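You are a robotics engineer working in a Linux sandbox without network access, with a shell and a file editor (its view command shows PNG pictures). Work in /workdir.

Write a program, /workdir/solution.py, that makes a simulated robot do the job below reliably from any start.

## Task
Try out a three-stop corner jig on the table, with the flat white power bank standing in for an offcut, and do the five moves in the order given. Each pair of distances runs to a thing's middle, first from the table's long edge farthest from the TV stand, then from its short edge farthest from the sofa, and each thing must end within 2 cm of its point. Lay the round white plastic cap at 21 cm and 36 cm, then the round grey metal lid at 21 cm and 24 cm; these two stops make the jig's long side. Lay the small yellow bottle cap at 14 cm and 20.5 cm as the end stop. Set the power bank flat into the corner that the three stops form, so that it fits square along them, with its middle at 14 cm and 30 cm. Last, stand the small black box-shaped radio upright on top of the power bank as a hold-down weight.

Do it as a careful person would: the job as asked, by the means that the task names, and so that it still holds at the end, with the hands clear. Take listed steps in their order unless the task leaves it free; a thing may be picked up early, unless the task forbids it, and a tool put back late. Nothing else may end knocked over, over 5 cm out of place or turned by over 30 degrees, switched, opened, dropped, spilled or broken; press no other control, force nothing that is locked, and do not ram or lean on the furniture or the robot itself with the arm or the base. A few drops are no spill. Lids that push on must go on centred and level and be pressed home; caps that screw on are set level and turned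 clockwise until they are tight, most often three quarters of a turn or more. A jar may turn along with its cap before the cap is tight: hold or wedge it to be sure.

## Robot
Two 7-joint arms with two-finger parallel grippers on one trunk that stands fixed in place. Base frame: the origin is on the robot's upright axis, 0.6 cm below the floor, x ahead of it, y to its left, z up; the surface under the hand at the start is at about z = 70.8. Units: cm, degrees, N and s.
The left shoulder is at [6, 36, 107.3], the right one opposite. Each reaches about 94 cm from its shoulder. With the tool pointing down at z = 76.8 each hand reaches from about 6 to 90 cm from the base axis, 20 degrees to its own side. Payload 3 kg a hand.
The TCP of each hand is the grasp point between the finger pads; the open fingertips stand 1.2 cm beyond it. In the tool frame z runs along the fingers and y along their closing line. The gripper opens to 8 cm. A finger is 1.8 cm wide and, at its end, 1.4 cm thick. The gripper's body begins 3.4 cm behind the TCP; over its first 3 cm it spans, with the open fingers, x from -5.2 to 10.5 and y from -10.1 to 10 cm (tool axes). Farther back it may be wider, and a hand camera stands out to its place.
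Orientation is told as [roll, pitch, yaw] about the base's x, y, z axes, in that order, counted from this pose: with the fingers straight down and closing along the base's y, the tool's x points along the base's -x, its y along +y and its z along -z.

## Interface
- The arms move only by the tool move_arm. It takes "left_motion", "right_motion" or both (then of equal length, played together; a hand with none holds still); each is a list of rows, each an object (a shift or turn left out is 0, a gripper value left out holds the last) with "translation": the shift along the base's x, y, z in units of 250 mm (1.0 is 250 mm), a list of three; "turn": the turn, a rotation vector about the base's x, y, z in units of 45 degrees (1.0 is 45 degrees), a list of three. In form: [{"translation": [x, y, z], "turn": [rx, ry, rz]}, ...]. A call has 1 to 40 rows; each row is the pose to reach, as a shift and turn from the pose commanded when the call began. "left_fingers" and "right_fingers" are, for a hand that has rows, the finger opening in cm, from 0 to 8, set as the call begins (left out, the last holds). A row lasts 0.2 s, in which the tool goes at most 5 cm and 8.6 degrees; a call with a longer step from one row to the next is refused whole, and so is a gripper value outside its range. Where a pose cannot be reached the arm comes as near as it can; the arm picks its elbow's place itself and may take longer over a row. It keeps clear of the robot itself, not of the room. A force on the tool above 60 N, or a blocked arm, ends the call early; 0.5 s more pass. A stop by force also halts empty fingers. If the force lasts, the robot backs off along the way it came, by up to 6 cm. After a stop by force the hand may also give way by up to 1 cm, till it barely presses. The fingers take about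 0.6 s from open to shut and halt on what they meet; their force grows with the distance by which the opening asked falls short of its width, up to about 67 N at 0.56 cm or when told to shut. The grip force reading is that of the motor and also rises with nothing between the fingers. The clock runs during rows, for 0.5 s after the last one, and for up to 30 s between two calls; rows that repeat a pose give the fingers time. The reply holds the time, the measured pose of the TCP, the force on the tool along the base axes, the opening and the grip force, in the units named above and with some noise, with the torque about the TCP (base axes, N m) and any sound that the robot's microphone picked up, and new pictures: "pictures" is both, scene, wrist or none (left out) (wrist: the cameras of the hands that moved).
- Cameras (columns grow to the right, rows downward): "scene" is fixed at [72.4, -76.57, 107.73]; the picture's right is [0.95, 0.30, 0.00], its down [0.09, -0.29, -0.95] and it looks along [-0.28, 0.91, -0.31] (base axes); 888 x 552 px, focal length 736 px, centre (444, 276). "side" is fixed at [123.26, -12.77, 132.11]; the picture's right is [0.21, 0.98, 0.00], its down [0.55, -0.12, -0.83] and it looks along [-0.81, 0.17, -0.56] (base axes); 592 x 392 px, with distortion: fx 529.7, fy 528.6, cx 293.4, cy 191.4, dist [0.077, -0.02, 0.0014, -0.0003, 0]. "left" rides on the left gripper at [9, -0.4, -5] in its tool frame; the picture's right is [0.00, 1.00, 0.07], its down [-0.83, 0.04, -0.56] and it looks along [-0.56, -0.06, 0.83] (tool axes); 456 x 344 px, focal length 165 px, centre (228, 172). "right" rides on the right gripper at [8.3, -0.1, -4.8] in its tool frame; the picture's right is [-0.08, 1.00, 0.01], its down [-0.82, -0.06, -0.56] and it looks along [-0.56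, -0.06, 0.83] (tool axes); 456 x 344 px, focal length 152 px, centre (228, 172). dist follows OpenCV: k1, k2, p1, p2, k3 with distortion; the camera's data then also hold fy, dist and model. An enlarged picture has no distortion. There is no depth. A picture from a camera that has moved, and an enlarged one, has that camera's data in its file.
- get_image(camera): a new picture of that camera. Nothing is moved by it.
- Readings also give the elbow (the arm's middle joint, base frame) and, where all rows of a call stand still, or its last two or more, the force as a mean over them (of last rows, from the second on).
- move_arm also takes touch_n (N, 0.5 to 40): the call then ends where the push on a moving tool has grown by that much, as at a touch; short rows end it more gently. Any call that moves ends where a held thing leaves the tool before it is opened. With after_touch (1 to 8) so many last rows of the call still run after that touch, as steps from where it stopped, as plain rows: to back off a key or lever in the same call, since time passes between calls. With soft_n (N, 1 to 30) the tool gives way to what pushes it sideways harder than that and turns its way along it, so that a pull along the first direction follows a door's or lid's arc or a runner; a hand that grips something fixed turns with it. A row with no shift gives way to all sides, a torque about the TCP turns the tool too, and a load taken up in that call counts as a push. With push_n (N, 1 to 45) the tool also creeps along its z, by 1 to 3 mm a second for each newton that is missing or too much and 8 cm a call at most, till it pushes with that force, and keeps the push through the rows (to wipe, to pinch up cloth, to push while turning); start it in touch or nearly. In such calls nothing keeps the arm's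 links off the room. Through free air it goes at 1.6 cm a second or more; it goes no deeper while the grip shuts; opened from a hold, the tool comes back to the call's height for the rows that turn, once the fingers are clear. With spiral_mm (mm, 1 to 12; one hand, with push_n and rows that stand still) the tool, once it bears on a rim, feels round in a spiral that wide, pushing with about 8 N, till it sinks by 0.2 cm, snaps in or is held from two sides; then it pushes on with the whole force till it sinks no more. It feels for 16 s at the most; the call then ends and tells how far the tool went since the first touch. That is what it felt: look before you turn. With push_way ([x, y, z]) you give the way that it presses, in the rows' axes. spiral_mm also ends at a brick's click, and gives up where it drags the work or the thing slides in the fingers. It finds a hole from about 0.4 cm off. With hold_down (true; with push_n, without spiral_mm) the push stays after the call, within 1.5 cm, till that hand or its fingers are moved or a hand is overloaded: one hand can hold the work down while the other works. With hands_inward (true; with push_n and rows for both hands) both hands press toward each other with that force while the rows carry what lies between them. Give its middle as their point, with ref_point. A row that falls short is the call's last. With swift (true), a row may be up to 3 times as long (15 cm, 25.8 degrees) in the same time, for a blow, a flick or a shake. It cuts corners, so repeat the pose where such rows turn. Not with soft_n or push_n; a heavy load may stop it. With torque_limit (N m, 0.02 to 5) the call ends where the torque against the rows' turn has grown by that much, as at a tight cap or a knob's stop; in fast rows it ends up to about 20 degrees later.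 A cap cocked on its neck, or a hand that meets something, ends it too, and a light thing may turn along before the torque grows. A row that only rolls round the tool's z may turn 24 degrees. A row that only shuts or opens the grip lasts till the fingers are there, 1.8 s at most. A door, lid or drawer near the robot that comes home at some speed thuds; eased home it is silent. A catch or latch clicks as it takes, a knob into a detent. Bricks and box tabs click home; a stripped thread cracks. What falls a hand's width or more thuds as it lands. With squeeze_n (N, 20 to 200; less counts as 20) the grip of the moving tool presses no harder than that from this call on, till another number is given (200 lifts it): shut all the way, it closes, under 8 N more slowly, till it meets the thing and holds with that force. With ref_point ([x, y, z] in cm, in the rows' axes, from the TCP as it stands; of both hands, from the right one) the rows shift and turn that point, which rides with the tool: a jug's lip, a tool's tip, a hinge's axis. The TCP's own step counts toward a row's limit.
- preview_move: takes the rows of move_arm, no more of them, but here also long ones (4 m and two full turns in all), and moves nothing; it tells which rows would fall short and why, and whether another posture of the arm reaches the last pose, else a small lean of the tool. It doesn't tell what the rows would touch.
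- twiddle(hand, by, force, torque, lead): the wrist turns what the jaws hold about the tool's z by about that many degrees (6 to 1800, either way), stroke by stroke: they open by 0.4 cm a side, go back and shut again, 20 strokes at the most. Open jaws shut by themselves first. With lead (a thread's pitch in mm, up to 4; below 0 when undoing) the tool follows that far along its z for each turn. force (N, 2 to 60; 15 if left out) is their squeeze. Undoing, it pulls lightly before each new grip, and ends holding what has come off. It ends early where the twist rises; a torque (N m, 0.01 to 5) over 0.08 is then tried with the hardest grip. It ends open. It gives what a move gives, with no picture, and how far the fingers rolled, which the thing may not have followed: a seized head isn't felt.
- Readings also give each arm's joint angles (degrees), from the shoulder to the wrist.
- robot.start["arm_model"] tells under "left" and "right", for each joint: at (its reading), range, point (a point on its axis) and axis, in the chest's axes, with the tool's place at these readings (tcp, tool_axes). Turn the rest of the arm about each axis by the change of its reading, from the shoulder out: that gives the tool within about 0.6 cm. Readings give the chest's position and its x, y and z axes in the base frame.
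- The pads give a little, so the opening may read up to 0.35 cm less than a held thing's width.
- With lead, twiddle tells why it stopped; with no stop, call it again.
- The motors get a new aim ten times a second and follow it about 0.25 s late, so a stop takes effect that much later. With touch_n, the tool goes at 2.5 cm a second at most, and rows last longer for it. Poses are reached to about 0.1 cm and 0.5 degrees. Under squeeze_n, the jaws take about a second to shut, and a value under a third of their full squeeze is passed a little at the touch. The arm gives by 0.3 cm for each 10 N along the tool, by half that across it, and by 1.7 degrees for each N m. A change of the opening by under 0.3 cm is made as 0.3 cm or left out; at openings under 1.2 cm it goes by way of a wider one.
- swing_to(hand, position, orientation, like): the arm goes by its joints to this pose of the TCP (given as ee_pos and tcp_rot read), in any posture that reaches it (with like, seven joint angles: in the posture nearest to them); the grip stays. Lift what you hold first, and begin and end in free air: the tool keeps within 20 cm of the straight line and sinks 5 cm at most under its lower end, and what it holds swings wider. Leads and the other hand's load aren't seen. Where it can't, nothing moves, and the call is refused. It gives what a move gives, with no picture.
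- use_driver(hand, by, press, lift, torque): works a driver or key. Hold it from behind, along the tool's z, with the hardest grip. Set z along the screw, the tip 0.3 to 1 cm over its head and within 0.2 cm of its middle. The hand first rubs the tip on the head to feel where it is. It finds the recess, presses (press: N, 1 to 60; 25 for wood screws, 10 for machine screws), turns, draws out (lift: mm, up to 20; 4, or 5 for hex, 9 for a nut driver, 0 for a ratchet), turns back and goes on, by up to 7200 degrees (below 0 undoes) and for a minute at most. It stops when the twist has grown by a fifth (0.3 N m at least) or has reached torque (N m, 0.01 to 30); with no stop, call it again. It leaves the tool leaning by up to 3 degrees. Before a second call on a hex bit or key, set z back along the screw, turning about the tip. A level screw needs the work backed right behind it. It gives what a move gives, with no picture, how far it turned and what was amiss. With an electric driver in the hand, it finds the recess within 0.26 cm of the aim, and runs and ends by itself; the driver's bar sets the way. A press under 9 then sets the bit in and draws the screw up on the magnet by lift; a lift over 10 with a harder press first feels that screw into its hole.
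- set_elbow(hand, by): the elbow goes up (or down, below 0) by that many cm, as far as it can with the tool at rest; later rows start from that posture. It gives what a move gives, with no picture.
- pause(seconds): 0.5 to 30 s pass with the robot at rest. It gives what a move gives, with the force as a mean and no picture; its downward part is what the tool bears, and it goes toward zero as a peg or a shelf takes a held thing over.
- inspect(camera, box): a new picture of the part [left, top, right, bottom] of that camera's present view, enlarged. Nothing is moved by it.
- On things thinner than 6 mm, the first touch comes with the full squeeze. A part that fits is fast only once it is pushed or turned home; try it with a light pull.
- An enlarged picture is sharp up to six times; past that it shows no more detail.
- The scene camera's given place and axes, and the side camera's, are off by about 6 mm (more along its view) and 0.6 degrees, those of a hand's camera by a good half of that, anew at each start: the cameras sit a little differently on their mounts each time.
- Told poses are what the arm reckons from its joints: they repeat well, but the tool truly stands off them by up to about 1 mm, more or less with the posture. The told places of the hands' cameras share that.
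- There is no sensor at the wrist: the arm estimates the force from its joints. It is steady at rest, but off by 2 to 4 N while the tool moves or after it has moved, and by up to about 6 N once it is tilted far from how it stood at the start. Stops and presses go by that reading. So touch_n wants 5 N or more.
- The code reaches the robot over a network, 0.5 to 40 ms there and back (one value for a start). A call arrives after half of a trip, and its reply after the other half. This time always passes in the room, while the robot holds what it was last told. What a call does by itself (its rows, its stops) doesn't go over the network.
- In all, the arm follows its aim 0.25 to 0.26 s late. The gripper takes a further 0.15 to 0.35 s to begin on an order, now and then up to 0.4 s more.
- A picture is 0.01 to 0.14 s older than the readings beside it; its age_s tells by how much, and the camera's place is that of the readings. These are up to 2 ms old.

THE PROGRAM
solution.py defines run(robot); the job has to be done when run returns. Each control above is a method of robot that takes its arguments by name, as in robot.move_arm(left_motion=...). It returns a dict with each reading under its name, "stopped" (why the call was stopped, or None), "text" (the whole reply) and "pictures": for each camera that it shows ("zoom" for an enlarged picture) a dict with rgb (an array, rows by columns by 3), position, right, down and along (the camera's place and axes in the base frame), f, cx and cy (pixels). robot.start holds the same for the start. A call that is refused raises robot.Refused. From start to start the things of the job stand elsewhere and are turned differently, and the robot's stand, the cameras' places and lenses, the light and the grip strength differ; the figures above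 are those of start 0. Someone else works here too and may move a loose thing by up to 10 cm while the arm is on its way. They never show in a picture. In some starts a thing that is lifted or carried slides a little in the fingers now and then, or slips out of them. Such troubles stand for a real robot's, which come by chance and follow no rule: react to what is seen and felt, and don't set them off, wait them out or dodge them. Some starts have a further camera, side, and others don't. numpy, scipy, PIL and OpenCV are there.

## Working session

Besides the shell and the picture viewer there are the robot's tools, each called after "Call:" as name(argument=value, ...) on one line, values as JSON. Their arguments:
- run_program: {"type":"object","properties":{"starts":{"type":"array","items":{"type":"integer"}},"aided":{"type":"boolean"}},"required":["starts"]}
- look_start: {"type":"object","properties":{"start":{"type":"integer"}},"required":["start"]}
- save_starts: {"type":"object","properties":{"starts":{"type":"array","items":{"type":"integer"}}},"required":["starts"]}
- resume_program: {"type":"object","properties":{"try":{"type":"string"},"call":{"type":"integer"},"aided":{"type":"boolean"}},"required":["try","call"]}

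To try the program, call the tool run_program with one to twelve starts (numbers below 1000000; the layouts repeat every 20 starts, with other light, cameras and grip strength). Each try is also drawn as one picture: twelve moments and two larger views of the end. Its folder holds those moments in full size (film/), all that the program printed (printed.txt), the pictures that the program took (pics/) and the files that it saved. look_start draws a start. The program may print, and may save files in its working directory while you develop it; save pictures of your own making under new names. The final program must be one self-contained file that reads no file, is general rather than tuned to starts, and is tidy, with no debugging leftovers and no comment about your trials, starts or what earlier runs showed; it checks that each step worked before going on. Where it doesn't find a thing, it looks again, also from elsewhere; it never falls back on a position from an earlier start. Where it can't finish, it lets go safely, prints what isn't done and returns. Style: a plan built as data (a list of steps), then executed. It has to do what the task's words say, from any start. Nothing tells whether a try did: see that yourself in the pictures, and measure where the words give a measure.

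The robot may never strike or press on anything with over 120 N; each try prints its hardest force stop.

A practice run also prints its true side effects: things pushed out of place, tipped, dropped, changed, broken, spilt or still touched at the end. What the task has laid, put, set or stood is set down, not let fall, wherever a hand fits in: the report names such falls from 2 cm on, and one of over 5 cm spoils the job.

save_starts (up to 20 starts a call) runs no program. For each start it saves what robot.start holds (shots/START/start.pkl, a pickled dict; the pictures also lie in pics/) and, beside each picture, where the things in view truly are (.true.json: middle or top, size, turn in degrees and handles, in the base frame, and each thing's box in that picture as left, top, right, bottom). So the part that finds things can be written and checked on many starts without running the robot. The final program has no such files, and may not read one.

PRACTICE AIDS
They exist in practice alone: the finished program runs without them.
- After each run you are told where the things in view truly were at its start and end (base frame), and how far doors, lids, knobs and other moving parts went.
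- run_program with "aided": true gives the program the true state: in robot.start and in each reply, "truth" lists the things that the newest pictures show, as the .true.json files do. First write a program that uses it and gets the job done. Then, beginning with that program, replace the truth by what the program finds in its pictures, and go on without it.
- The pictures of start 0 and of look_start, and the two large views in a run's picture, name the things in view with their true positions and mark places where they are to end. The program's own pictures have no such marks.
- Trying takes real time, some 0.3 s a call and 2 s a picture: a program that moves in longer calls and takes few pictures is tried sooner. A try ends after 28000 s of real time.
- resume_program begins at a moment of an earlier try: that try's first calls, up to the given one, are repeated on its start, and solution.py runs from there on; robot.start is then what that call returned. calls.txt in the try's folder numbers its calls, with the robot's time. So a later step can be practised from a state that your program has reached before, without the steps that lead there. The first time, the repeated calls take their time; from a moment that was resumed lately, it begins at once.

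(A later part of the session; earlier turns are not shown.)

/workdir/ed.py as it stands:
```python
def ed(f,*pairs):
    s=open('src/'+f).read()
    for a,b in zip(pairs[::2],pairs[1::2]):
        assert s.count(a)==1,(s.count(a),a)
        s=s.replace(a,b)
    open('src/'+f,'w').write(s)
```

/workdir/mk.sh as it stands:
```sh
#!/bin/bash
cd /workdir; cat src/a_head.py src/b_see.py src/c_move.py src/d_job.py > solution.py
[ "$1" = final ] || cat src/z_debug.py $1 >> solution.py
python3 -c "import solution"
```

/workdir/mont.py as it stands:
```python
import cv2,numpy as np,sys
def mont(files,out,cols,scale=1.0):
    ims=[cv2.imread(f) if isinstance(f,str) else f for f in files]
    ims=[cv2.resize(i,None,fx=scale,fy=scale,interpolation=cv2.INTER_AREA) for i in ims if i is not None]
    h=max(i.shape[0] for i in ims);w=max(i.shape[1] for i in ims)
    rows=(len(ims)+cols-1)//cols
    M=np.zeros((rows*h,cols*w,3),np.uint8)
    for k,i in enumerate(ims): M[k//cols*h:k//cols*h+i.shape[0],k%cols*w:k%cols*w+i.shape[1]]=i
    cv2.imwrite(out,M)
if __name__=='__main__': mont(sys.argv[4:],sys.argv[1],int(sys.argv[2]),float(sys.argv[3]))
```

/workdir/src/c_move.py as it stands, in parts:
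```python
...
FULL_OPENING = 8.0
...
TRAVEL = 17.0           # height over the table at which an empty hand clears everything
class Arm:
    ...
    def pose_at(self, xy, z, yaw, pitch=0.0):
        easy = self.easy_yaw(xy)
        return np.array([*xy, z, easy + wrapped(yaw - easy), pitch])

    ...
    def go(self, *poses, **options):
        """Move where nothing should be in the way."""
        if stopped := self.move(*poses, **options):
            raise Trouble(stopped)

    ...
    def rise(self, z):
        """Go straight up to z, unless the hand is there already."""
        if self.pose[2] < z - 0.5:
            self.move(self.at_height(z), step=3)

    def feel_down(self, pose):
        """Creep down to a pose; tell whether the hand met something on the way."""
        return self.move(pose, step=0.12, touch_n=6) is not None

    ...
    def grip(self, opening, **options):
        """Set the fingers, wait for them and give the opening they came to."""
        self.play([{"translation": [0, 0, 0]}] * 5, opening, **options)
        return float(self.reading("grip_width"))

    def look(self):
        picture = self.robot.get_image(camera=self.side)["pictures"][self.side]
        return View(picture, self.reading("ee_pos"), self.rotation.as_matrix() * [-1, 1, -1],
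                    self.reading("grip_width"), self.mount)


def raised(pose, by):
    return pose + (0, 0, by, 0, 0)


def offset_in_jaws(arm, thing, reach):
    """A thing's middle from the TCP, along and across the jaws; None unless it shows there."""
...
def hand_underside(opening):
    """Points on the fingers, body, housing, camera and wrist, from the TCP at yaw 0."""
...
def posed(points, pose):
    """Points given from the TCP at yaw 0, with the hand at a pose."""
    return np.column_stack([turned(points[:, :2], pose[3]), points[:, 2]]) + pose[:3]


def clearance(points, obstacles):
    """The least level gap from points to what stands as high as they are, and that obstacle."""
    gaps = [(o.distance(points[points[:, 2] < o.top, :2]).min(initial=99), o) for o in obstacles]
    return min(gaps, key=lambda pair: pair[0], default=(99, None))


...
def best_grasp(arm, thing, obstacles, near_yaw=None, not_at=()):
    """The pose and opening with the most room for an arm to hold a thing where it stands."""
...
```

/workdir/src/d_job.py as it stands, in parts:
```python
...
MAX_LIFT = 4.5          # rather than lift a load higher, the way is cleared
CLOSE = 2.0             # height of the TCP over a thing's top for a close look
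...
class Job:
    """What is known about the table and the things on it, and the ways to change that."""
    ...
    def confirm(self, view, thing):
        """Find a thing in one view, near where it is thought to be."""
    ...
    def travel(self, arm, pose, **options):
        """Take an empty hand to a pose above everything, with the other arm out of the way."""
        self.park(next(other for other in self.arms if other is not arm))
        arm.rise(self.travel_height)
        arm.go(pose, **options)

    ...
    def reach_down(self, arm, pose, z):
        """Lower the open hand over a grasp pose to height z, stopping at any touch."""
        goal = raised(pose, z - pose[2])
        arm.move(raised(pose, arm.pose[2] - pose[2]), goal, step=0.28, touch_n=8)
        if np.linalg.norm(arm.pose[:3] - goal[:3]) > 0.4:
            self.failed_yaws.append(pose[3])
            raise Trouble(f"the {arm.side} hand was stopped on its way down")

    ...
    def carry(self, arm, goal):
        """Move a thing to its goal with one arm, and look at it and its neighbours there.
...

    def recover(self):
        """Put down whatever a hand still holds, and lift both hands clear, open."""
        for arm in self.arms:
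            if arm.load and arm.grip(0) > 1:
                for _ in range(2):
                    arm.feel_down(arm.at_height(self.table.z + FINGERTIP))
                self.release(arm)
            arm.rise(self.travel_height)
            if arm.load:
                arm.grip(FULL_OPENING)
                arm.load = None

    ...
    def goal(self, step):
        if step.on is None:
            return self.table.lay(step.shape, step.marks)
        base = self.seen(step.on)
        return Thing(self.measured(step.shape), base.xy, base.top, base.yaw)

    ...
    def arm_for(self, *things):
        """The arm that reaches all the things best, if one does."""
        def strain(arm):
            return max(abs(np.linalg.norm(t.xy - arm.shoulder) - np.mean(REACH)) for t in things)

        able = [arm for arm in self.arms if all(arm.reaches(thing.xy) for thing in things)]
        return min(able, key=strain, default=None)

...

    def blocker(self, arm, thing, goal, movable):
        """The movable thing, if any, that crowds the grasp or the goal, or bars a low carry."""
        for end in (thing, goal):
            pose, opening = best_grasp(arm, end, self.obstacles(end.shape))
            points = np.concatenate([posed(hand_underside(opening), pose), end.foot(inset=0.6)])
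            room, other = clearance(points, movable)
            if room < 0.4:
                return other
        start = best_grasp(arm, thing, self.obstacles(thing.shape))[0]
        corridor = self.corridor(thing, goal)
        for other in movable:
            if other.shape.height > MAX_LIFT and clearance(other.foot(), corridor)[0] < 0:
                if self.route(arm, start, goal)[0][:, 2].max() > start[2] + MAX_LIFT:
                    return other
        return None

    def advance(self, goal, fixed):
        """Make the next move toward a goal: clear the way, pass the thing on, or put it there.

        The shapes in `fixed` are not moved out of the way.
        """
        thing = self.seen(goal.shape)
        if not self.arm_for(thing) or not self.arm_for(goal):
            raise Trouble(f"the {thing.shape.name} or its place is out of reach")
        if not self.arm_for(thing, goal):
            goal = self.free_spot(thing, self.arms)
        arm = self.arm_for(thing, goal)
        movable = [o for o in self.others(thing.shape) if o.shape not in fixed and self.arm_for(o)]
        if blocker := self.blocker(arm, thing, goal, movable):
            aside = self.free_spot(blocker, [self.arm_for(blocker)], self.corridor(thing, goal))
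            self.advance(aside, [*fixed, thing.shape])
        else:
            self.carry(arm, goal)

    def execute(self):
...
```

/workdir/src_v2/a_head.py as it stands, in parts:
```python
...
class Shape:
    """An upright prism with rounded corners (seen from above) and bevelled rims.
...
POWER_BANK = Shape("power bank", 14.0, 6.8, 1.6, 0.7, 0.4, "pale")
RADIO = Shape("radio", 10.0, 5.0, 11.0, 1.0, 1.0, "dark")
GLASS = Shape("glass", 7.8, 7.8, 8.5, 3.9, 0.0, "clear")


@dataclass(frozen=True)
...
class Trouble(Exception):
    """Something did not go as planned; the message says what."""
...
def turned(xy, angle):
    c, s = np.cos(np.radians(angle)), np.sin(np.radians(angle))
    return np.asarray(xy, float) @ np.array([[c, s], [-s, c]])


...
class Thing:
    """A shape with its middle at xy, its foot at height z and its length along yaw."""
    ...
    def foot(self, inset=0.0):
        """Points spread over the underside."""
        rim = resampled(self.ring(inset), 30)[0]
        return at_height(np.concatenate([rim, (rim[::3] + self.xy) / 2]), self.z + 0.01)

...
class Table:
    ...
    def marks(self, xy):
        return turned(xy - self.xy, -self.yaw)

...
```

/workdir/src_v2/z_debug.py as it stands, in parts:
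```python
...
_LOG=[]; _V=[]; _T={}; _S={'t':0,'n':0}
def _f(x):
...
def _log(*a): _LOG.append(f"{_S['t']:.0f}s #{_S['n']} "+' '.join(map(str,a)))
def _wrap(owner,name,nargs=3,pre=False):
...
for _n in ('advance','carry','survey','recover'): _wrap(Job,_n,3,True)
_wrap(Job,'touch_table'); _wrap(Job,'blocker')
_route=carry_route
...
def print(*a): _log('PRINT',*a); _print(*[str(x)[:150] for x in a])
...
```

```bash
cd /workdir && cat > e.py <<'E'
from ed import ed
ed('d_job.py',
'''    def recover(self):
''','''    def slide_clear(self, arm, thing):
        """Slide a low thing, under the shut fingertips, to where the open hand can get at it."""
        def merit(shift):
            moved, midway = (replace(thing, xy=thing.xy + share * shift) for share in (1, 0.5))
            room = min(self.grasp_room(arm, moved, obstacles)[0], self.table.marks(moved.xy)[0] - 5)
            scrape = min(clearance(midway.foot(), obstacles)[0], 0)
            return min(room, 2) + 5 * scrape - 0.05 * np.linalg.norm(shift)

        obstacles = self.obstacles(thing.shape)
        shift = max((turned((length, 0), way) for length in (3, 6) for way in range(0, 360, 30)),
                    key=merit)
        pose = best_grasp(arm, Thing(POINT, thing.xy, thing.top), obstacles)[0]
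        self.travel(arm, raised(pose, TRAVEL), fingers=0)
        self.reach_down(arm, pose, pose[2] + 1)
        if not arm.feel_down(raised(pose, -1 - thing.shape.height)):
            raise Trouble(f"can't feel the top of the {thing.shape.name}")
        arm.go(arm.pose + (*shift, 0, 0, 0), step=0.4, push_n=10)
        arm.rise(self.travel_height)
        arm.grip(FULL_OPENING)
        self.failed_yaws = []
        self.confirm(arm.look(), replace(thing, xy=thing.xy + shift))

    def recover(self):
''',
'''    def blocker(self, arm, thing, goal, movable):
        """The movable thing, if any, that crowds the grasp or the goal, or bars a low carry."""
        for end in (thing, goal):
            pose, opening = best_grasp(arm, end, self.obstacles(end.shape))
            points = np.concatenate([posed(hand_underside(opening), pose), end.foot(inset=0.6)])
            room, other = clearance(points, movable)
''','''    def grasp_room(self, arm, thing, obstacles):
        """The least gap from a thing and the hand round it to some obstacles, and that obstacle."""
        pose, opening = best_grasp(arm, thing, self.obstacles(thing.shape))
        points = np.concatenate([posed(hand_underside(opening), pose), thing.foot(inset=0.6)])
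        return clearance(points, obstacles)

    def is_hemmed_in(self, arm, thing):
        """Whether a low thing has been seen or felt to leave no room for the open hand."""
        room = self.grasp_room(arm, thing, self.obstacles(thing.shape))[0]
        return thing.shape.height < MAX_LIFT and (room < 0 or len(self.failed_yaws) > 2)

    def blocker(self, arm, thing, goal, movable):
        """The movable thing, if any, that crowds the grasp or the goal, or bars a low carry."""
        for end in (thing, goal):
            room, other = self.grasp_room(arm, end, movable)
''',
'''            self.advance(aside, [*fixed, thing.shape])
''','''            self.advance(aside, [*fixed, thing.shape])
        elif self.is_hemmed_in(arm, thing):
            self.slide_clear(arm, thing)
''')
ed('a_head.py','''0.0, "clear")
''','''0.0, "clear")
POINT = Shape("point", 0.0, 0.0, 0.0, 0.0, 0.0, "")
''')
ed('z_debug.py',"_wrap(Job,'blocker')","_wrap(Job,'blocker'); _wrap(Job,'grasp_room'); _wrap(Job,'is_hemmed_in'); _wrap(Job,'slide_clear',3,True)")
E
python3 e.py; cp extra.py extra_old.py; cat > extra.py <<'E'


_adv=Job.advance
def _a(self,goal,fixed):
    if goal.shape==POWER_BANK and not _S.get('inj'):
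        _S['inj']=1; thing=self.things[POWER_BANK]; arm=self.arm_for(thing); obs=self.obstacles(POWER_BANK); best=[]
        for L in (5,6,7,8,9,10):
            for w in range(-90,91,10):
                m=replace(thing,xy=thing.xy+turned((L,0),w))
                p=best_grasp(arm,Thing(POINT,m.xy,m.top),obs)[0]
                if clearance(m.foot(),obs)[0]>0.8 and clearance(posed(hand_underside(0),p),obs)[0]>0.8: best.append((self.grasp_room(arm,m,self.scenery)[0],m,p))
        del _LOG[-900:]
        r,m,p=min(best,key=lambda b:b[0]); _log('INJECT',r,_f(m)); _print('inject',round(r,1),m.xy)
        q=arm.pose_at(thing.xy,p[2],p[3])
        self.travel(arm,raised(q,TRAVEL),fingers=0); self.reach_down(arm,q,q[2]+1); arm.feel_down(raised(q,-2))
        arm.go(arm.pose+(*(m.xy-thing.xy),0,0,0),step=0.4,push_n=10); arm.rise(self.travel_height); arm.grip(8); arm.look()
        raise Trouble('injected')
    return _adv(self,goal,fixed)
Job.advance=_a
E
./mk.sh extra.py
```

```text
(no output)
```

Call:
run_program(starts=[2,5,11], aided=true)

```text
start 2: the program ran to its end; ended at 417 s after 210 calls; force stops 0; side effects: none; picture: runs/016_start2/film.png
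truly, at the start (base frame, cm): lid middle [59.0, -6.7, 71.7], turned -45.0 degrees; table top [81.5, 7.3, 70.2], turned -89.0 degrees; small tin lid middle [47.6, -3.6, 70.9], turned -95.0 degrees; lid middle [52.0, -13.9, 71.0], turned -134.0 degrees; power bank middle [59.4, 6.8, 71.0], turned 12.0 degrees; small radio middle [55.7, 24.8, 75.7], turned 56.0 degrees; dimpled glass middle [74.8, 2.2, 74.5], turned -83.0 degrees; sponge middle [69.4, -17.9, 71.8]
truly, at the end (base frame, cm): lid middle [57.6, -19.2, 71.7], turned -89.0 degrees; table top [81.5, 7.3, 70.2], turned -89.0 degrees; small tin lid middle [58.0, -31.2, 70.9], turned -95.0 degrees; lid middle [51.2, -34.9, 71.0], turned -127.0 degrees; power bank middle [50.9, -25.5, 71.0], turned 1.0 degrees; small radio middle [50.9, -25.4, 77.3], turned -88.0 degrees
inject -1.0 [60.57 12.08]
Placing the power bank: injected

start 5: the program ran to its end; ended at 442 s after 221 calls; force stops 0; side effects: none; picture: runs/016_start5/film.png
truly, at the start (base frame, cm): lid middle [64.3, -4.0, 71.5], turned -148.0 degrees; table top [85.6, 9.3, 70.0], turned -91.0 degrees; small tin lid middle [49.6, -0.3, 70.7], turned -134.0 degrees; lid middle [55.7, -9.2, 70.7], turned -140.0 degrees; power bank middle [62.2, 15.0, 70.8], turned 1.0 degrees; small radio middle [52.0, 46.8, 75.5], turned 70.0 degrees; dimpled glass middle [76.2, 5.0, 74.2], turned -139.0 degrees; dimpled glass middle [87.6, 5.0, 74.2], turned -123.0 degrees; tray middle [87.9, 25.1, 71.0], turned -91.0 degrees; dimpled glass middle [80.5, -4.6, 74.2], turned -77.0 degrees; sponge middle [74.1, -13.9, 71.6]; dimpled glass middle [91.9, -5.4, 74.2], turned -76.0 degrees; dish cloth middle [84.1, -35.7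, 70.1], its own corners [[68.0, -51.0, 70.1], [98.3, -51.6, 70.1], [99.5, -21.3, 70.1], [69.3, -20.6, 70.1]], 100% lying open; dimpled glass middle [101.6, 5.5, 74.2], turned -76.0 degrees
truly, at the end (base frame, cm): lid middle [60.9, -16.4, 71.5], turned -118.0 degrees; table top [85.6, 9.3, 70.0], turned -91.0 degrees; small tin lid middle [60.5, -28.6, 70.7], turned -134.0 degrees; lid middle [53.6, -31.7, 70.7], turned -163.0 degrees; power bank middle [53.7, -22.3, 70.8], turned -1.0 degrees; small radio middle [53.9, -22.1, 77.1], turned -91.0 degrees
inject -2.9 [65.54  7.8 ]
Placing the power bank: injected

start 11: the program ran to its end; ended at 568 s after 298 calls; force stops 0; side effects: none; picture: runs/016_start11/film.png
truly, at the start (base frame, cm): lid middle [62.9, 3.2, 71.4], turned -138.0 degrees; table top [84.7, 16.9, 69.9], turned -86.0 degrees; small tin lid middle [51.5, 3.1, 70.6], turned -70.0 degrees; lid middle [56.2, -5.3, 70.7], turned -136.0 degrees; power bank middle [58.8, 24.8, 70.7], turned 12.0 degrees; small radio middle [45.4, 43.7, 75.4], turned 99.0 degrees; dimpled glass middle [76.0, 10.9, 74.2], turned -114.0 degrees; sponge middle [75.6, -8.3, 71.6]; tray middle [85.8, 32.8, 71.0], turned -87.0 degrees; dimpled glass middle [79.8, 0.8, 74.2], turned -83.0 degrees; dimpled glass middle [91.0, 12.7, 74.2], turned -146.0 degrees; dish cloth middle [86.8, -28.0, 70.0], its own corners [[72.0, -44.6, 70.0], [102.2, -42.8, 70.0], [101.0, -12.5, 70.0], [70.8, -14.2, 70.0]], 100% lying open; dimpled glass middle [90.7, 1.2, 74.2], turned -76.0 degrees
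truly, at the end (base frame, cm): lid middle [61.9, -10.7, 71.4], turned -100.0 degrees; table top [84.7, 16.9, 69.9], turned -86.0 degrees; small tin lid middle [62.9, -22.6, 70.6], turned -66.0 degrees; lid middle [56.1, -26.7, 70.7], turned -128.0 degrees; power bank middle [55.4, -17.3, 70.7], turned 4.0 degrees; small radio middle [55.6, -17.4, 77.0], turned 94.0 degrees
Placing the grey lid: stopped in row 21 (right hand): the held thing left the tool; the commanded pose is now the measured one
inject -0.6 [63.6  21.14]
Placing the power bank: injected
Placing the radio: the load doesn't come to rest at the height it should
```

```bash
cd /workdir && for s in 2 5 11; do echo == $s; sed -n '/INJECT/,$p' runs/016_start$s/log.txt | grep -E 'INJECT|TRUE|push_n|hemmed|slide_clear|>> carry|touch_n.: 6' | head -16 | cut -c1-210; sed -n '/INJECT/,$p' runs/016_start$s/log.txt | grep -B1 hemmed | grep grasp_room | cut -c1-170; done
```

```text
== 2
234s #128 INJECT -1.031839421989745 <power bank [60.57 12.08] z70.25 y-78.0>
258s #133    TRUE power bank [54.5, 9.7, 71.0] 12.0 0
261s #134   move left [ 59.7    7.16  71.25 -22.5    0.  ] {'step': 0.12, 'touch_n': 6} err [ 0.05  0.01  1.83 -0.3   0.  ] F [-3.  -1.5  2.1] w 0.0 29.5 stopped in row 12 (left hand): the force on the tool cha
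264s #135    TRUE power bank [55.2, 14.0, 71.0] 15.0 0
264s #135    TRUE small radio [55.4, 26.4, 75.7] 50.0 0
264s #135   move left [ 60.62  12.09  73.08 -22.8    0.  ] {'step': 0.4, 'push_n': 10} err [ 0.03 -0.26  0.01 -0.   -0.2 ] F [-1.3 -7.6  8.1] w 0.0 29.6 
291s #156 is_hemmed_in ( right <power bank [55.44 14.34] z70.25 y-74.0>) -> False
291s #156 >> carry ( right <power bank [ 50.79 -25.35] z70.25 y91.5>)
326s #166    TRUE power bank [45.5, -12.1, 72.5] 4.0 1
329s #167    TRUE power bank [49.8, -24.6, 72.4] 1.0 1
333s #168    TRUE power bank [49.9, -24.5, 71.0] 2.0 0
333s #168   move right [ 49.77 -24.38  70.85  91.51   0.  ] {'step': 0.12, 'touch_n': 6} err [ 0.06  0.    0.78  0.29 -0.1 ] F [-2.   0.1 -1. ] w 6.77 38.3 stopped in row 16 (right hand): the force on the tool 
334s #170    TRUE power bank [50.7, -25.5, 72.0] 1.0 0
337s #171    TRUE power bank [50.9, -25.5, 71.0] 1.0 0
337s #171   move right [ 50.79 -25.35  70.83  91.51   0.  ] {'step': 0.12, 'touch_n': 6} err [ 0.04 -0.04  0.78 -0.11  0.  ] F [-0.7  1.7  0.5] w 6.77 38.0 stopped in row 12 (right hand): the force on the tool 
341s #174 is_hemmed_in ( left <radio [55.34 26.47] z70.25 y50.2>) -> False
291s #156 grasp_room ( right <power bank [55.44 14.34] z70.25 y-74.0>) -> (0.92 <radio [55.34 26.47] z70.25 y50.2>)
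341s #174 grasp_room ( left <radio [55.34 26.47] z70.25 y50.2>) -> (5.43 <<run_path>.Clutter object at 0x7f165cbaa990>)
== 5
227s #127 INJECT -2.919737027457149 <power bank [65.54  7.8 ] z70.01 y-88.7>
247s #131    TRUE power bank [61.7, 20.8, 70.8] 1.0 0
251s #132    TRUE power bank [61.6, 21.6, 70.8] 1.0 0
255s #133   move left [ 62.8   15.31  71.01 -15.     0.  ] {'step': 0.12, 'touch_n': 6} err [ 0.04 -0.03  1.86 -0.   -0.1 ] F [ 1.6  2.6 -1.7] w 0.0 40.0 stopped in row 13 (left hand): the force on the tool cha
259s #134    TRUE power bank [64.5, 14.2, 70.8] 1.0 0
260s #135   move left [ 65.58   7.76  72.87 -15.    -0.1 ] {'step': 0.4, 'push_n': 10} err [ 0.05 -0.03 -0.04 -0.1  -0.2 ] F [0.9 6.6 8.1] w 0.0 39.4 
287s #156 is_hemmed_in ( left <power bank [64.97 14.28] z70.01 y-89.9>) -> True
287s #156 >> slide_clear ( left <power bank [64.97 14.28] z70.01 y-89.9>)
313s #161   move left [ 64.97  14.28  70.41 -30.     0.  ] {'step': 0.12, 'touch_n': 6} err [ 0.   -0.06  2.43 -0.1   0.1 ] F [ 0.7  1.9 -0.4] w 0.0 44.2 stopped in row 14 (left hand): the force on the tool cha
315s #162    TRUE power bank [61.7, 14.1, 70.8] 1.0 0
315s #162   move left [ 61.97  14.22  72.84 -30.1    0.1 ] {'step': 0.4, 'push_n': 10} err [ 0.34 -0.01  0.   -0.   -0.2 ] F [4.1 1.7 9.9] w 0.0 43.0 
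317s #163    TRUE power bank [61.5, 14.1, 70.8] 1.0 0
319s #165 is_hemmed_in ( right <power bank [61.65 14.11] z70.01 y-89.2>) -> False
319s #165 >> carry ( right <power bank [ 53.71 -22.27] z70.01 y89.1>)
345s #175    TRUE power bank [61.7, 14.0, 70.8] 1.0 0
350s #176    TRUE power bank [48.9, -9.2, 72.2] 0.0 1
287s #156 grasp_room ( left <power bank [64.97 14.28] z70.01 y-89.9>) -> (-0.79 <<run_path>.Clutter object at 0x7f134c1bbd90>)
319s #165 grasp_room ( right <power bank [61.65 14.11] z70.01 y-89.2>) -> (2.45 <<run_path>.Clutter object at 0x7f134c1bbd90>)
364s #184 grasp_room ( left <radio [52.07 46.84] z70.01 y70.0>) -> (14.89 <<run_path>.Clutter object at 0x7f134c1bbd90>)
== 11
306s #174 INJECT -0.6058944787005384 <power bank [63.6  21.14] z69.97 y-77.9>
333s #180   move left [ 59.01  25.    70.97 -30.     0.  ] {'step': 0.12, 'touch_n': 6} err [ 0.01 -0.06  1.81  0.1   0.  ] F [-0.6 -0.9  1.2] w 0.0 43.0 stopped in row 13 (left hand): the force on the tool cha
337s #181    TRUE power bank [63.5, 21.0, 70.7] 13.0 0
337s #181   move left [ 63.62  21.08  72.78 -29.9    0.  ] {'step': 0.4, 'push_n': 10} err [ 0.05  0.07 -0.04  0.    0.  ] F [-3.9  0.7 10.4] w 0.0 43.2 
364s #203 is_hemmed_in ( left <power bank [63.72 21.26] z69.97 y-77.1>) -> True
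364s #203 >> slide_clear ( left <power bank [63.72 21.26] z69.97 y-77.1>)
389s #208   move left [ 63.72  21.26  70.37 -22.5    0.  ] {'step': 0.12, 'touch_n': 6} err [-0.02 -0.    2.38 -0.    0.2 ] F [-3.9 -1.1  7.5] w 0.0 45.4 stopped in row 14 (left hand): the force on the tool cha
392s #209    TRUE power bank [60.7, 21.0, 70.7] 13.0 0
392s #209   move left [ 60.7   21.26  72.75 -22.5    0.2 ] {'step': 0.4, 'push_n': 10} err [ 0.29 -0.01  0.    0.   -0.3 ] F [ 4.1 -0.5 10.3] w 0.0 45.1 
393s #210    TRUE power bank [60.5, 21.0, 70.7] 13.0 0
395s #212 is_hemmed_in ( left <power bank [60.46 21.04] z69.97 y-77.3>) -> False
395s #212 >> carry ( left <power bank [ 55.38 -17.19] z69.97 y93.8>)
421s #222    TRUE power bank [49.4, -3.2, 72.1] 6.0 1
424s #223    TRUE power bank [54.2, -16.3, 72.2] 4.0 0
428s #224    TRUE power bank [54.4, -16.3, 70.8] 4.0 1
428s #224   move left [ 54.32 -16.25  70.57 -86.18   0.  ] {'step': 0.12, 'touch_n': 6} err [ 0.06 -0.03  0.8   0.08  0.  ] F [-2.1 -1.2 -2.6] w 6.77 41.3 stopped in row 17 (left hand): the force on the tool ch
364s #203 grasp_room ( left <power bank [63.72 21.26] z69.97 y-77.1>) -> (-0.68 <<run_path>.Clutter object at 0x7f0fd11c5350>)
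395s #212 grasp_room ( left <power bank [60.46 21.04] z69.97 y-77.3>) -> (2.33 <<run_path>.Clutter object at 0x7f0fd11c5350>)
436s #230 grasp_room ( left <radio [45.44 43.73] z69.97 y-81.6>) -> (19.41 <<run_path>.Clutter object at 0x7f0fd11c5350>)
496s #264 grasp_room ( right <radio [54.43 -3.7 ] z69.97 y-85.1>) -> (2.20 <power bank [ 55.56 -17.21] z69.97 y-86.2>)
```

```bash
cd /workdir && cat > e.py <<'E'
from ed import ed
ed('d_job.py',
'''        self.reach_down(arm, pose, pose[2] + 1)
        if not arm.feel_down(raised(pose, -1 - thing.shape.height)):
            raise Trouble(f"can't feel the top of the {thing.shape.name}")
''','''        self.reach_down(arm, pose, pose[2] + CLOSE)
        if offset_in_jaws(arm, thing, reach=0) is None:
            raise Trouble(f"the {thing.shape.name} doesn't show under the fingertips")
        if not arm.feel_down(raised(pose, -1 - thing.shape.height)):
            raise Trouble(f"can't feel the top of the {thing.shape.name}")
''')
E
python3 e.py; python3 - <<'E'
s=open('/workdir/extra.py').read()
s=s.replace("self.reach_down(arm,q,q[2]+1); arm.feel_down(raised(q,-2))","self.reach_down(arm,q,q[2]+2)\n        if offset_in_jaws(arm,thing,0) is None: _S['inj']=0; raise Trouble('moved before injection')\n        arm.feel_down(raised(q,-2))")
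open('/workdir/extra.py','w').write(s)
E
./mk.sh extra.py
```

```text
(no output)
```

Call:
run_program(starts=[5,19,18,0], aided=true)

```text
start 5: the program ran to its end; ended at 449 s after 224 calls; force stops 0; side effects: none; picture: runs/017_start5/film.png
truly, at the start (base frame, cm): lid middle [64.3, -4.0, 71.5], turned -148.0 degrees; table top [85.6, 9.3, 70.0], turned -91.0 degrees; small tin lid middle [49.6, -0.3, 70.7], turned -134.0 degrees; lid middle [55.7, -9.2, 70.7], turned -140.0 degrees; power bank middle [62.2, 15.0, 70.8], turned 1.0 degrees; small radio middle [52.0, 46.8, 75.5], turned 70.0 degrees; dimpled glass middle [76.2, 5.0, 74.2], turned -139.0 degrees; dimpled glass middle [87.6, 5.0, 74.2], turned -123.0 degrees; tray middle [87.9, 25.1, 71.0], turned -91.0 degrees; dimpled glass middle [80.5, -4.6, 74.2], turned -77.0 degrees; sponge middle [74.1, -13.9, 71.6]; dimpled glass middle [91.9, -5.4, 74.2], turned -76.0 degrees; dish cloth middle [84.1, -35.7, 70.1], its own corners [[68.0, -51.0, 70.1], [98.3, -51.6, 70.1], [99.5, -21.3, 70.1], [69.3, -20.6, 70.1]], 100% lying open; dimpled glass middle [101.6, 5.5, 74.2], turned -76.0 degrees
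truly, at the end (base frame, cm): lid middle [60.8, -16.5, 71.5], turned -118.0 degrees; table top [85.6, 9.3, 70.0], turned -91.0 degrees; small tin lid middle [60.4, -28.7, 70.7], turned -134.0 degrees; lid middle [53.6, -31.6, 70.7], turned -170.0 degrees; power bank middle [53.7, -22.3, 70.8], turned -1.0 degrees; small radio middle [53.9, -22.3, 77.1], turned -91.0 degrees
inject -2.8 [65.44  7.79]
Placing the power bank: injected

start 19: the program ran to its end; ended at 512 s after 257 calls; force stops 0; side effects: none; picture: runs/017_start19/film.png
truly, at the start (base frame, cm): lid middle [56.0, -15.3, 72.3], turned -74.0 degrees; table top [79.5, -3.9, 70.8], turned -96.0 degrees; small tin lid middle [44.8, -10.4, 71.5], turned -47.0 degrees; lid middle [45.7, -19.1, 71.5], turned -41.0 degrees; power bank middle [52.4, 5.0, 71.6], turned -26.0 degrees; small radio middle [37.9, 0.7, 76.3], turned -141.0 degrees; sponge middle [66.0, -27.0, 72.4]; dimpled glass middle [71.1, -6.6, 75.0], turned -109.0 degrees; dish cloth middle [73.5, -48.4, 70.8], its own corners [[56.0, -62.1, 70.8], [86.0, -65.7, 70.9], [90.3, -35.6, 70.8], [60.2, -32.0, 70.8]], 100% lying open; dimpled glass middle [72.2, -18.0, 75.0], turned -65.0 degrees; teaspoon middle [79.7, -32.4, 71.5], turned -7.0 degrees
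truly, at the end (base frame, cm): lid middle [52.2, -26.9, 72.3], turned -74.0 degrees; table top [79.5, -3.9, 70.8], turned -96.0 degrees; small tin lid middle [50.9, -38.8, 71.5], turned -47.0 degrees; lid middle [43.6, -41.5, 71.5], turned -40.0 degrees; power bank middle [44.6, -32.1, 71.6], turned -7.0 degrees; small radio middle [44.6, -32.0, 77.9], turned -96.0 degrees
inject -0.2 [57.59 -3.56]
Placing the power bank: moved before injection
inject -2.2 [59.46 -5.08]
Placing the power bank: injected

start 18: the program ran to its end; ended at 434 s after 221 calls; force stops 0; side effects: none; picture: runs/017_start18/film.png
truly, at the start (base frame, cm): lid middle [55.3, 3.4, 71.2], turned -144.0 degrees; table top [77.1, 16.9, 69.7], turned -85.0 degrees; small tin lid middle [43.5, 2.2, 70.4], turned -29.0 degrees; lid middle [48.0, -6.2, 70.5], turned -122.0 degrees; power bank middle [48.5, 14.8, 70.5], turned 11.0 degrees; small radio middle [41.2, 51.3, 75.2], turned -121.0 degrees; sponge middle [68.5, -8.4, 71.3]; dimpled glass middle [71.8, 12.1, 74.0], turned -89.0 degrees; dish cloth middle [80.1, -27.9, 69.8], its own corners [[65.6, -44.8, 69.8], [95.8, -42.4, 69.8], [94.0, -12.1, 69.8], [63.8, -14.4, 69.8]], 100% lying open; dimpled glass middle [70.7, 1.6, 74.0], turned -79.0 degrees; teaspoon middle [83.0, -11.0, 70.4], turned 4.0 degrees; dimpled glass middle [83.2, 0.9, 74.0], turned -52.0 degrees; tray middle [77.9, 32.9, 70.8], turned -85.0 degrees; dimpled glass middle [83.5, 12.9, 74.0], turned -145.0 degrees; dimpled glass middle [93.5, -3.8, 74.0], turned -120.0 degrees
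truly, at the end (base frame, cm): lid middle [55.2, -11.0, 71.2], turned -143.0 degrees; table top [77.1, 16.9, 69.7], turned -85.0 degrees; small tin lid middle [56.0, -23.2, 70.4], turned -29.0 degrees; lid middle [49.6, -27.1, 70.5], turned -123.0 degrees; power bank middle [48.7, -17.6, 70.5], turned 5.0 degrees; small radio middle [48.9, -17.6, 76.8], turned 95.0 degrees
inject -0.9 [56.54 19.74]
Placing the power bank: injected

start 0: the program ran to its end; ended at 477 s after 235 calls; force stops 0; side effects: none; picture: runs/017_start0/film.png
truly, at the start (base frame, cm): lid middle [66.1, -6.2, 72.3], turned -150.0 degrees; table top [87.9, 4.9, 70.8], turned -93.0 degrees; small tin lid middle [51.8, -3.0, 71.5], turned -50.0 degrees; lid middle [56.3, -11.5, 71.6], turned -60.0 degrees; power bank middle [67.1, 18.7, 71.6], turned -3.0 degrees; small radio middle [54.8, 41.9, 76.3], turned -147.0 degrees; dimpled glass middle [79.3, 1.8, 75.1], turned -119.0 degrees; sponge middle [75.0, -17.4, 72.4]; tray middle [90.9, 20.6, 71.9], turned -94.0 degrees
truly, at the end (base frame, cm): lid middle [62.2, -19.7, 72.3], turned -151.0 degrees; table top [87.9, 4.9, 70.8], turned -93.0 degrees; small tin lid middle [61.3, -32.0, 71.5], turned -50.0 degrees; lid middle [54.4, -34.9, 71.6], turned -60.0 degrees; power bank middle [54.8, -25.5, 71.6], turned -3.0 degrees; small radio middle [54.8, -25.4, 77.9], turned 87.0 degrees
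inject -1.0 [67.61 14.  ]
Placing the power bank: injected
```

```bash
cd /workdir && for s in 5 19 18 0; do echo == $s; grep -E 'INJECT|TRUE power|slide_clear' runs/017_start$s/log.txt | head -7 | cut -c1-110; grep -A400 '>> slide_clear' runs/017_start$s/log.txt | grep -m1 -B1 offset_in_jaws | cut -c1-150; grep -B1 hemmed runs/017_start$s/log.txt| grep grasp_room | sed -E 's/.*<([a-z ]+) \[.*\) -> \(([-0-9.]+) .*/\1 \2/' | tr '\n' ';'; echo; done; python3 - <<'E'
import glob
from mont import mont
import inspect; print(inspect.getsource(mont))
E
```

```text
== 5
230s #127 INJECT -2.8300368992246763 <power bank [65.44  7.79] z70.03 y-88.9>
264s #135    TRUE power bank [65.1, 7.4, 70.8] 1.0 0
292s #158 >> slide_clear ( right <power bank [65.43  7.77] z70.03 y-88.8>)
326s #166    TRUE power bank [60.1, 10.5, 70.8] 0.0 0
328s #167    TRUE power bank [59.9, 10.4, 70.8] 0.0 0
356s #179    TRUE power bank [48.9, -13.7, 72.2] 0.0 0
358s #180    TRUE power bank [52.7, -21.3, 72.1] 0.0 1
317s #164 refine () -> (<power bank [65.    7.45] z70.03 y-88.6> 0.81)
317s #164 offset_in_jaws (right <power bank [65.43  7.77] z70.03 y-88.8>) -> [-0.52 -0.11]
power bank -2.82;power bank 3.13;radio 15.10;
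== 19
278s #153 INJECT -2.2027224227844626 <power bank [59.46 -5.08] z70.78 y63.6>
318s #161    TRUE power bank [57.5, -4.0, 71.6] -26.0 0
320s #162    TRUE power bank [59.2, -5.1, 71.6] -26.0 0
382s #196 >> slide_clear ( right <power bank [59.2  -5.27] z70.78 y63.0>)
407s #204    TRUE power bank [56.2, -10.3, 71.6] -27.0 0
435s #216    TRUE power bank [42.9, -28.2, 73.0] -10.0 0
436s #217    TRUE power bank [43.7, -31.1, 72.9] -6.0 0
398s #201 refine () -> (<power bank [59.16 -5.25] z70.78 y63.6> 0.82)
398s #201 offset_in_jaws (right <power bank [59.2  -5.27] z70.78 y63.0>) -> [-0.02  0.03]
radio 14.98;power bank -1.85;power bank 3.70;radio 19.52;
== 18
226s #128 INJECT -0.860067962305834 <power bank [56.54 19.74] z69.71 y-79.4>
260s #136    TRUE power bank [55.6, 18.8, 70.5] 11.0 0
261s #137    TRUE power bank [56.3, 19.3, 70.5] 11.0 0
286s #158 >> slide_clear ( left <power bank [56.59 19.82] z69.71 y-79.9>)
315s #165    TRUE power bank [53.4, 19.3, 70.5] 11.0 0
338s #176    TRUE power bank [53.5, 19.4, 70.5] 11.0 0
343s #177    TRUE power bank [42.5, -4.9, 72.0] 6.0 0
308s #163 refine () -> (<power bank [56.2  19.26] z69.71 y-79.3> 0.81)
308s #163 offset_in_jaws (left <power bank [56.59 19.82] z69.71 y-79.9>) -> [-0.18 -0.65]
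power bank -0.82;power bank 2.31;radio 13.48;
== 0
232s #127 INJECT -0.967510872941034 <power bank [67.61 14.  ] z70.83 y87.4>
265s #136    TRUE power bank [67.3, 13.8, 71.6] -3.0 0
291s #157 >> slide_clear ( left <power bank [67.58 14.12] z70.83 y86.4>)
322s #165    TRUE power bank [64.3, 13.8, 71.6] -3.0 0
324s #166    TRUE power bank [64.1, 13.8, 71.6] -3.0 0
356s #178    TRUE power bank [50.7, -9.4, 72.9] -3.0 1
360s #179    TRUE power bank [53.9, -24.5, 72.9] -3.0 1
314s #162 refine () -> (<power bank [67.31 13.86] z70.83 y87.6> 0.83)
314s #162 offset_in_jaws (left <power bank [67.58 14.12] z70.83 y86.4>) -> [-0.04 -0.39]
power bank -0.88;power bank 2.38;radio 13.37;radio 17.25;
def mont(files,out,cols,scale=1.0):
    ims=[cv2.imread(f) if isinstance(f,str) else f for f in files]
    ims=[cv2.resize(i,None,fx=scale,fy=scale,interpolation=cv2.INTER_AREA) for i in ims if i is not None]
    h=max(i.shape[0] for i in ims);w=max(i.shape[1] for i in ims)
    rows=(len(ims)+cols-1)//cols
    M=np.zeros((rows*h,cols*w,3),np.uint8)
    for k,i in enumerate(ims): M[k//cols*h:k//cols*h+i.shape[0],k%cols*w:k%cols*w+i.shape[1]]=i
    cv2.imwrite(out,M)
```

View /workdir/runs/017_start5/film.png

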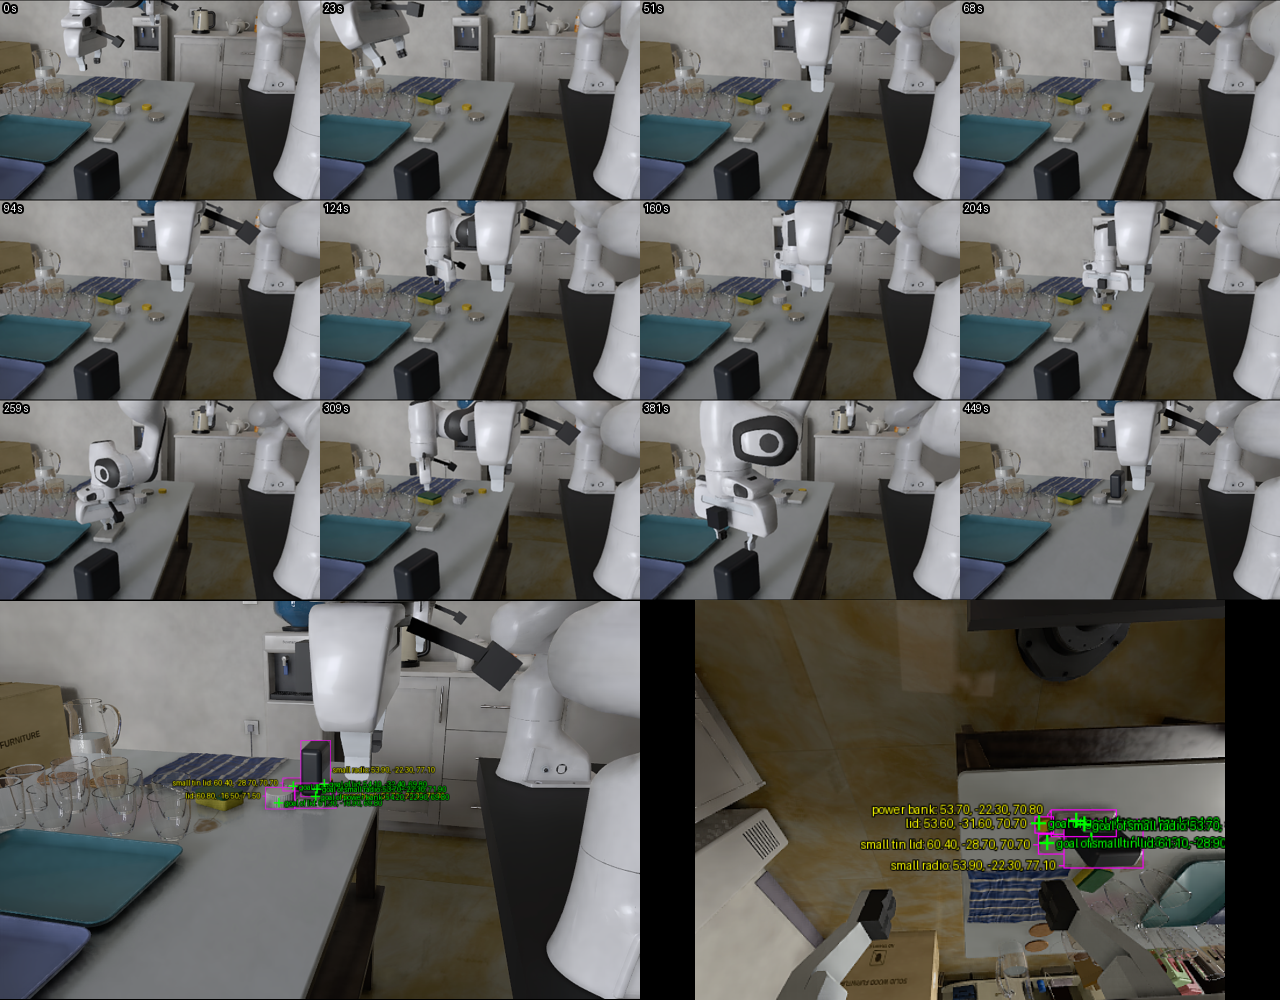

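```bash
cd /workdir && ./mk.sh && awk '/PRINT Placing the power bank: injected/{f=1} f&&/search|refine/{print} />> slide_clear/{exit}' runs/017_start19/log.txt | grep -v glass | cut -c1-140 | head -32
```

```text
344s #183 search (radio (v53 v54 v55 v56 v57 v58 v59 v60)) -> (<radio [38.    0.75] z70.78 y42.0> 0.86)
344s #183 refine () -> (<radio [37.95  0.7 ] z70.78 y39.5> 0.77)
344s #183 refine () -> (<radio [37.95  0.68] z70.78 y39.7> 0.77)
344s #183 search (yellow cap (v53 v54 v55 v56 v57 v58 v59 v60)) -> (<yellow cap [ 43.75 -41.5 ] z70.78 y0.0> 0.99)
344s #183 refine () -> (<yellow cap [ 43.56 -41.54] z70.78 y0.0> 0.87)
344s #183 refine () -> (<yellow cap [ 43.56 -41.58] z70.78 y0.0> 0.88)
344s #183 search (power bank (v53 v54 v55 v56 v57 v58 v59 v60)) -> (<power bank [59.25 -5.25] z70.78 y62.0> 0.62)
344s #183 refine () -> (<power bank [51.63 -0.9 ] z70.78 y66.5> 0.22)
344s #183 refine () -> (<power bank [59.2  -5.27] z70.78 y63.0> 0.63)
344s #183 search (white cap (v53 v54 v55 v56 v57 v58 v59 v60)) -> (<white cap [ 52.25 -27.  ] z70.78 y0.0> 0.66)
344s #183 refine () -> (<white cap [ 52.28 -26.95] z70.78 y0.0> 0.72)
344s #183 refine () -> (<white cap [ 52.27 -26.96] z70.78 y0.0> 0.72)
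344s #183 search (grey lid (v53 v54 v55 v56 v57 v58 v59 v60)) -> (<grey lid [ 51. -39.] z70.78 y0.0> 0.47)
344s #183 refine () -> (<grey lid [ 51.04 -38.92] z70.78 y0.0> 0.65)
344s #183 refine () -> (<grey lid [ 51.01 -38.91] z70.78 y0.0> 0.65)
358s #186 search (radio (v61)) -> (<radio [37.7   0.43] z70.78 y42.0> 1.06)
358s #186 refine () -> (<radio [37.9   0.69] z70.78 y39.4> 0.82)
366s #189 refine () -> (<radio [34.1  -2.64] z70.78 y42.4> 0.37)
366s #189 refine () -> (<radio [34.22 -2.48] z70.78 y41.3> 0.41)
366s #189 refine () -> (<radio [34.95 -1.79] z70.78 y40.2> 0.44)
366s #189 refine () -> (<radio [36.2  -0.75] z70.78 y40.4> 0.48)
366s #189 refine () -> (<radio [37.11  0.03] z70.78 y39.6> 0.52)
366s #189 refine () -> (<radio [37.75  0.54] z70.78 y38.1> 0.49)
366s #189 refine () -> (<radio [38.06  0.81] z70.78 y39.6> 0.79)
366s #189 refine () -> (<radio [38.06  0.8 ] z70.78 y39.7> 0.80)
366s #189 refine () -> (<radio [38.09  0.8 ] z70.78 y39.3> 0.78)
366s #189 refine () -> (<radio [38.08  0.82] z70.78 y39.5> 0.78)
366s #189 refine () -> (<radio [39.93  2.23] z70.78 y39.6> 0.51)
366s #189 refine () -> (<radio [39.94  2.23] z70.78 y39.7> 0.52)
366s #189 refine () -> (<radio [40.9   3.05] z70.78 y40.1> 0.44)
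366s #189 refine () -> (<radio [40.87  3.04] z70.78 y40.3> 0.44)
366s #189 refine () -> (<radio [41.82  3.76] z70.78 y39.0> 0.39)
```

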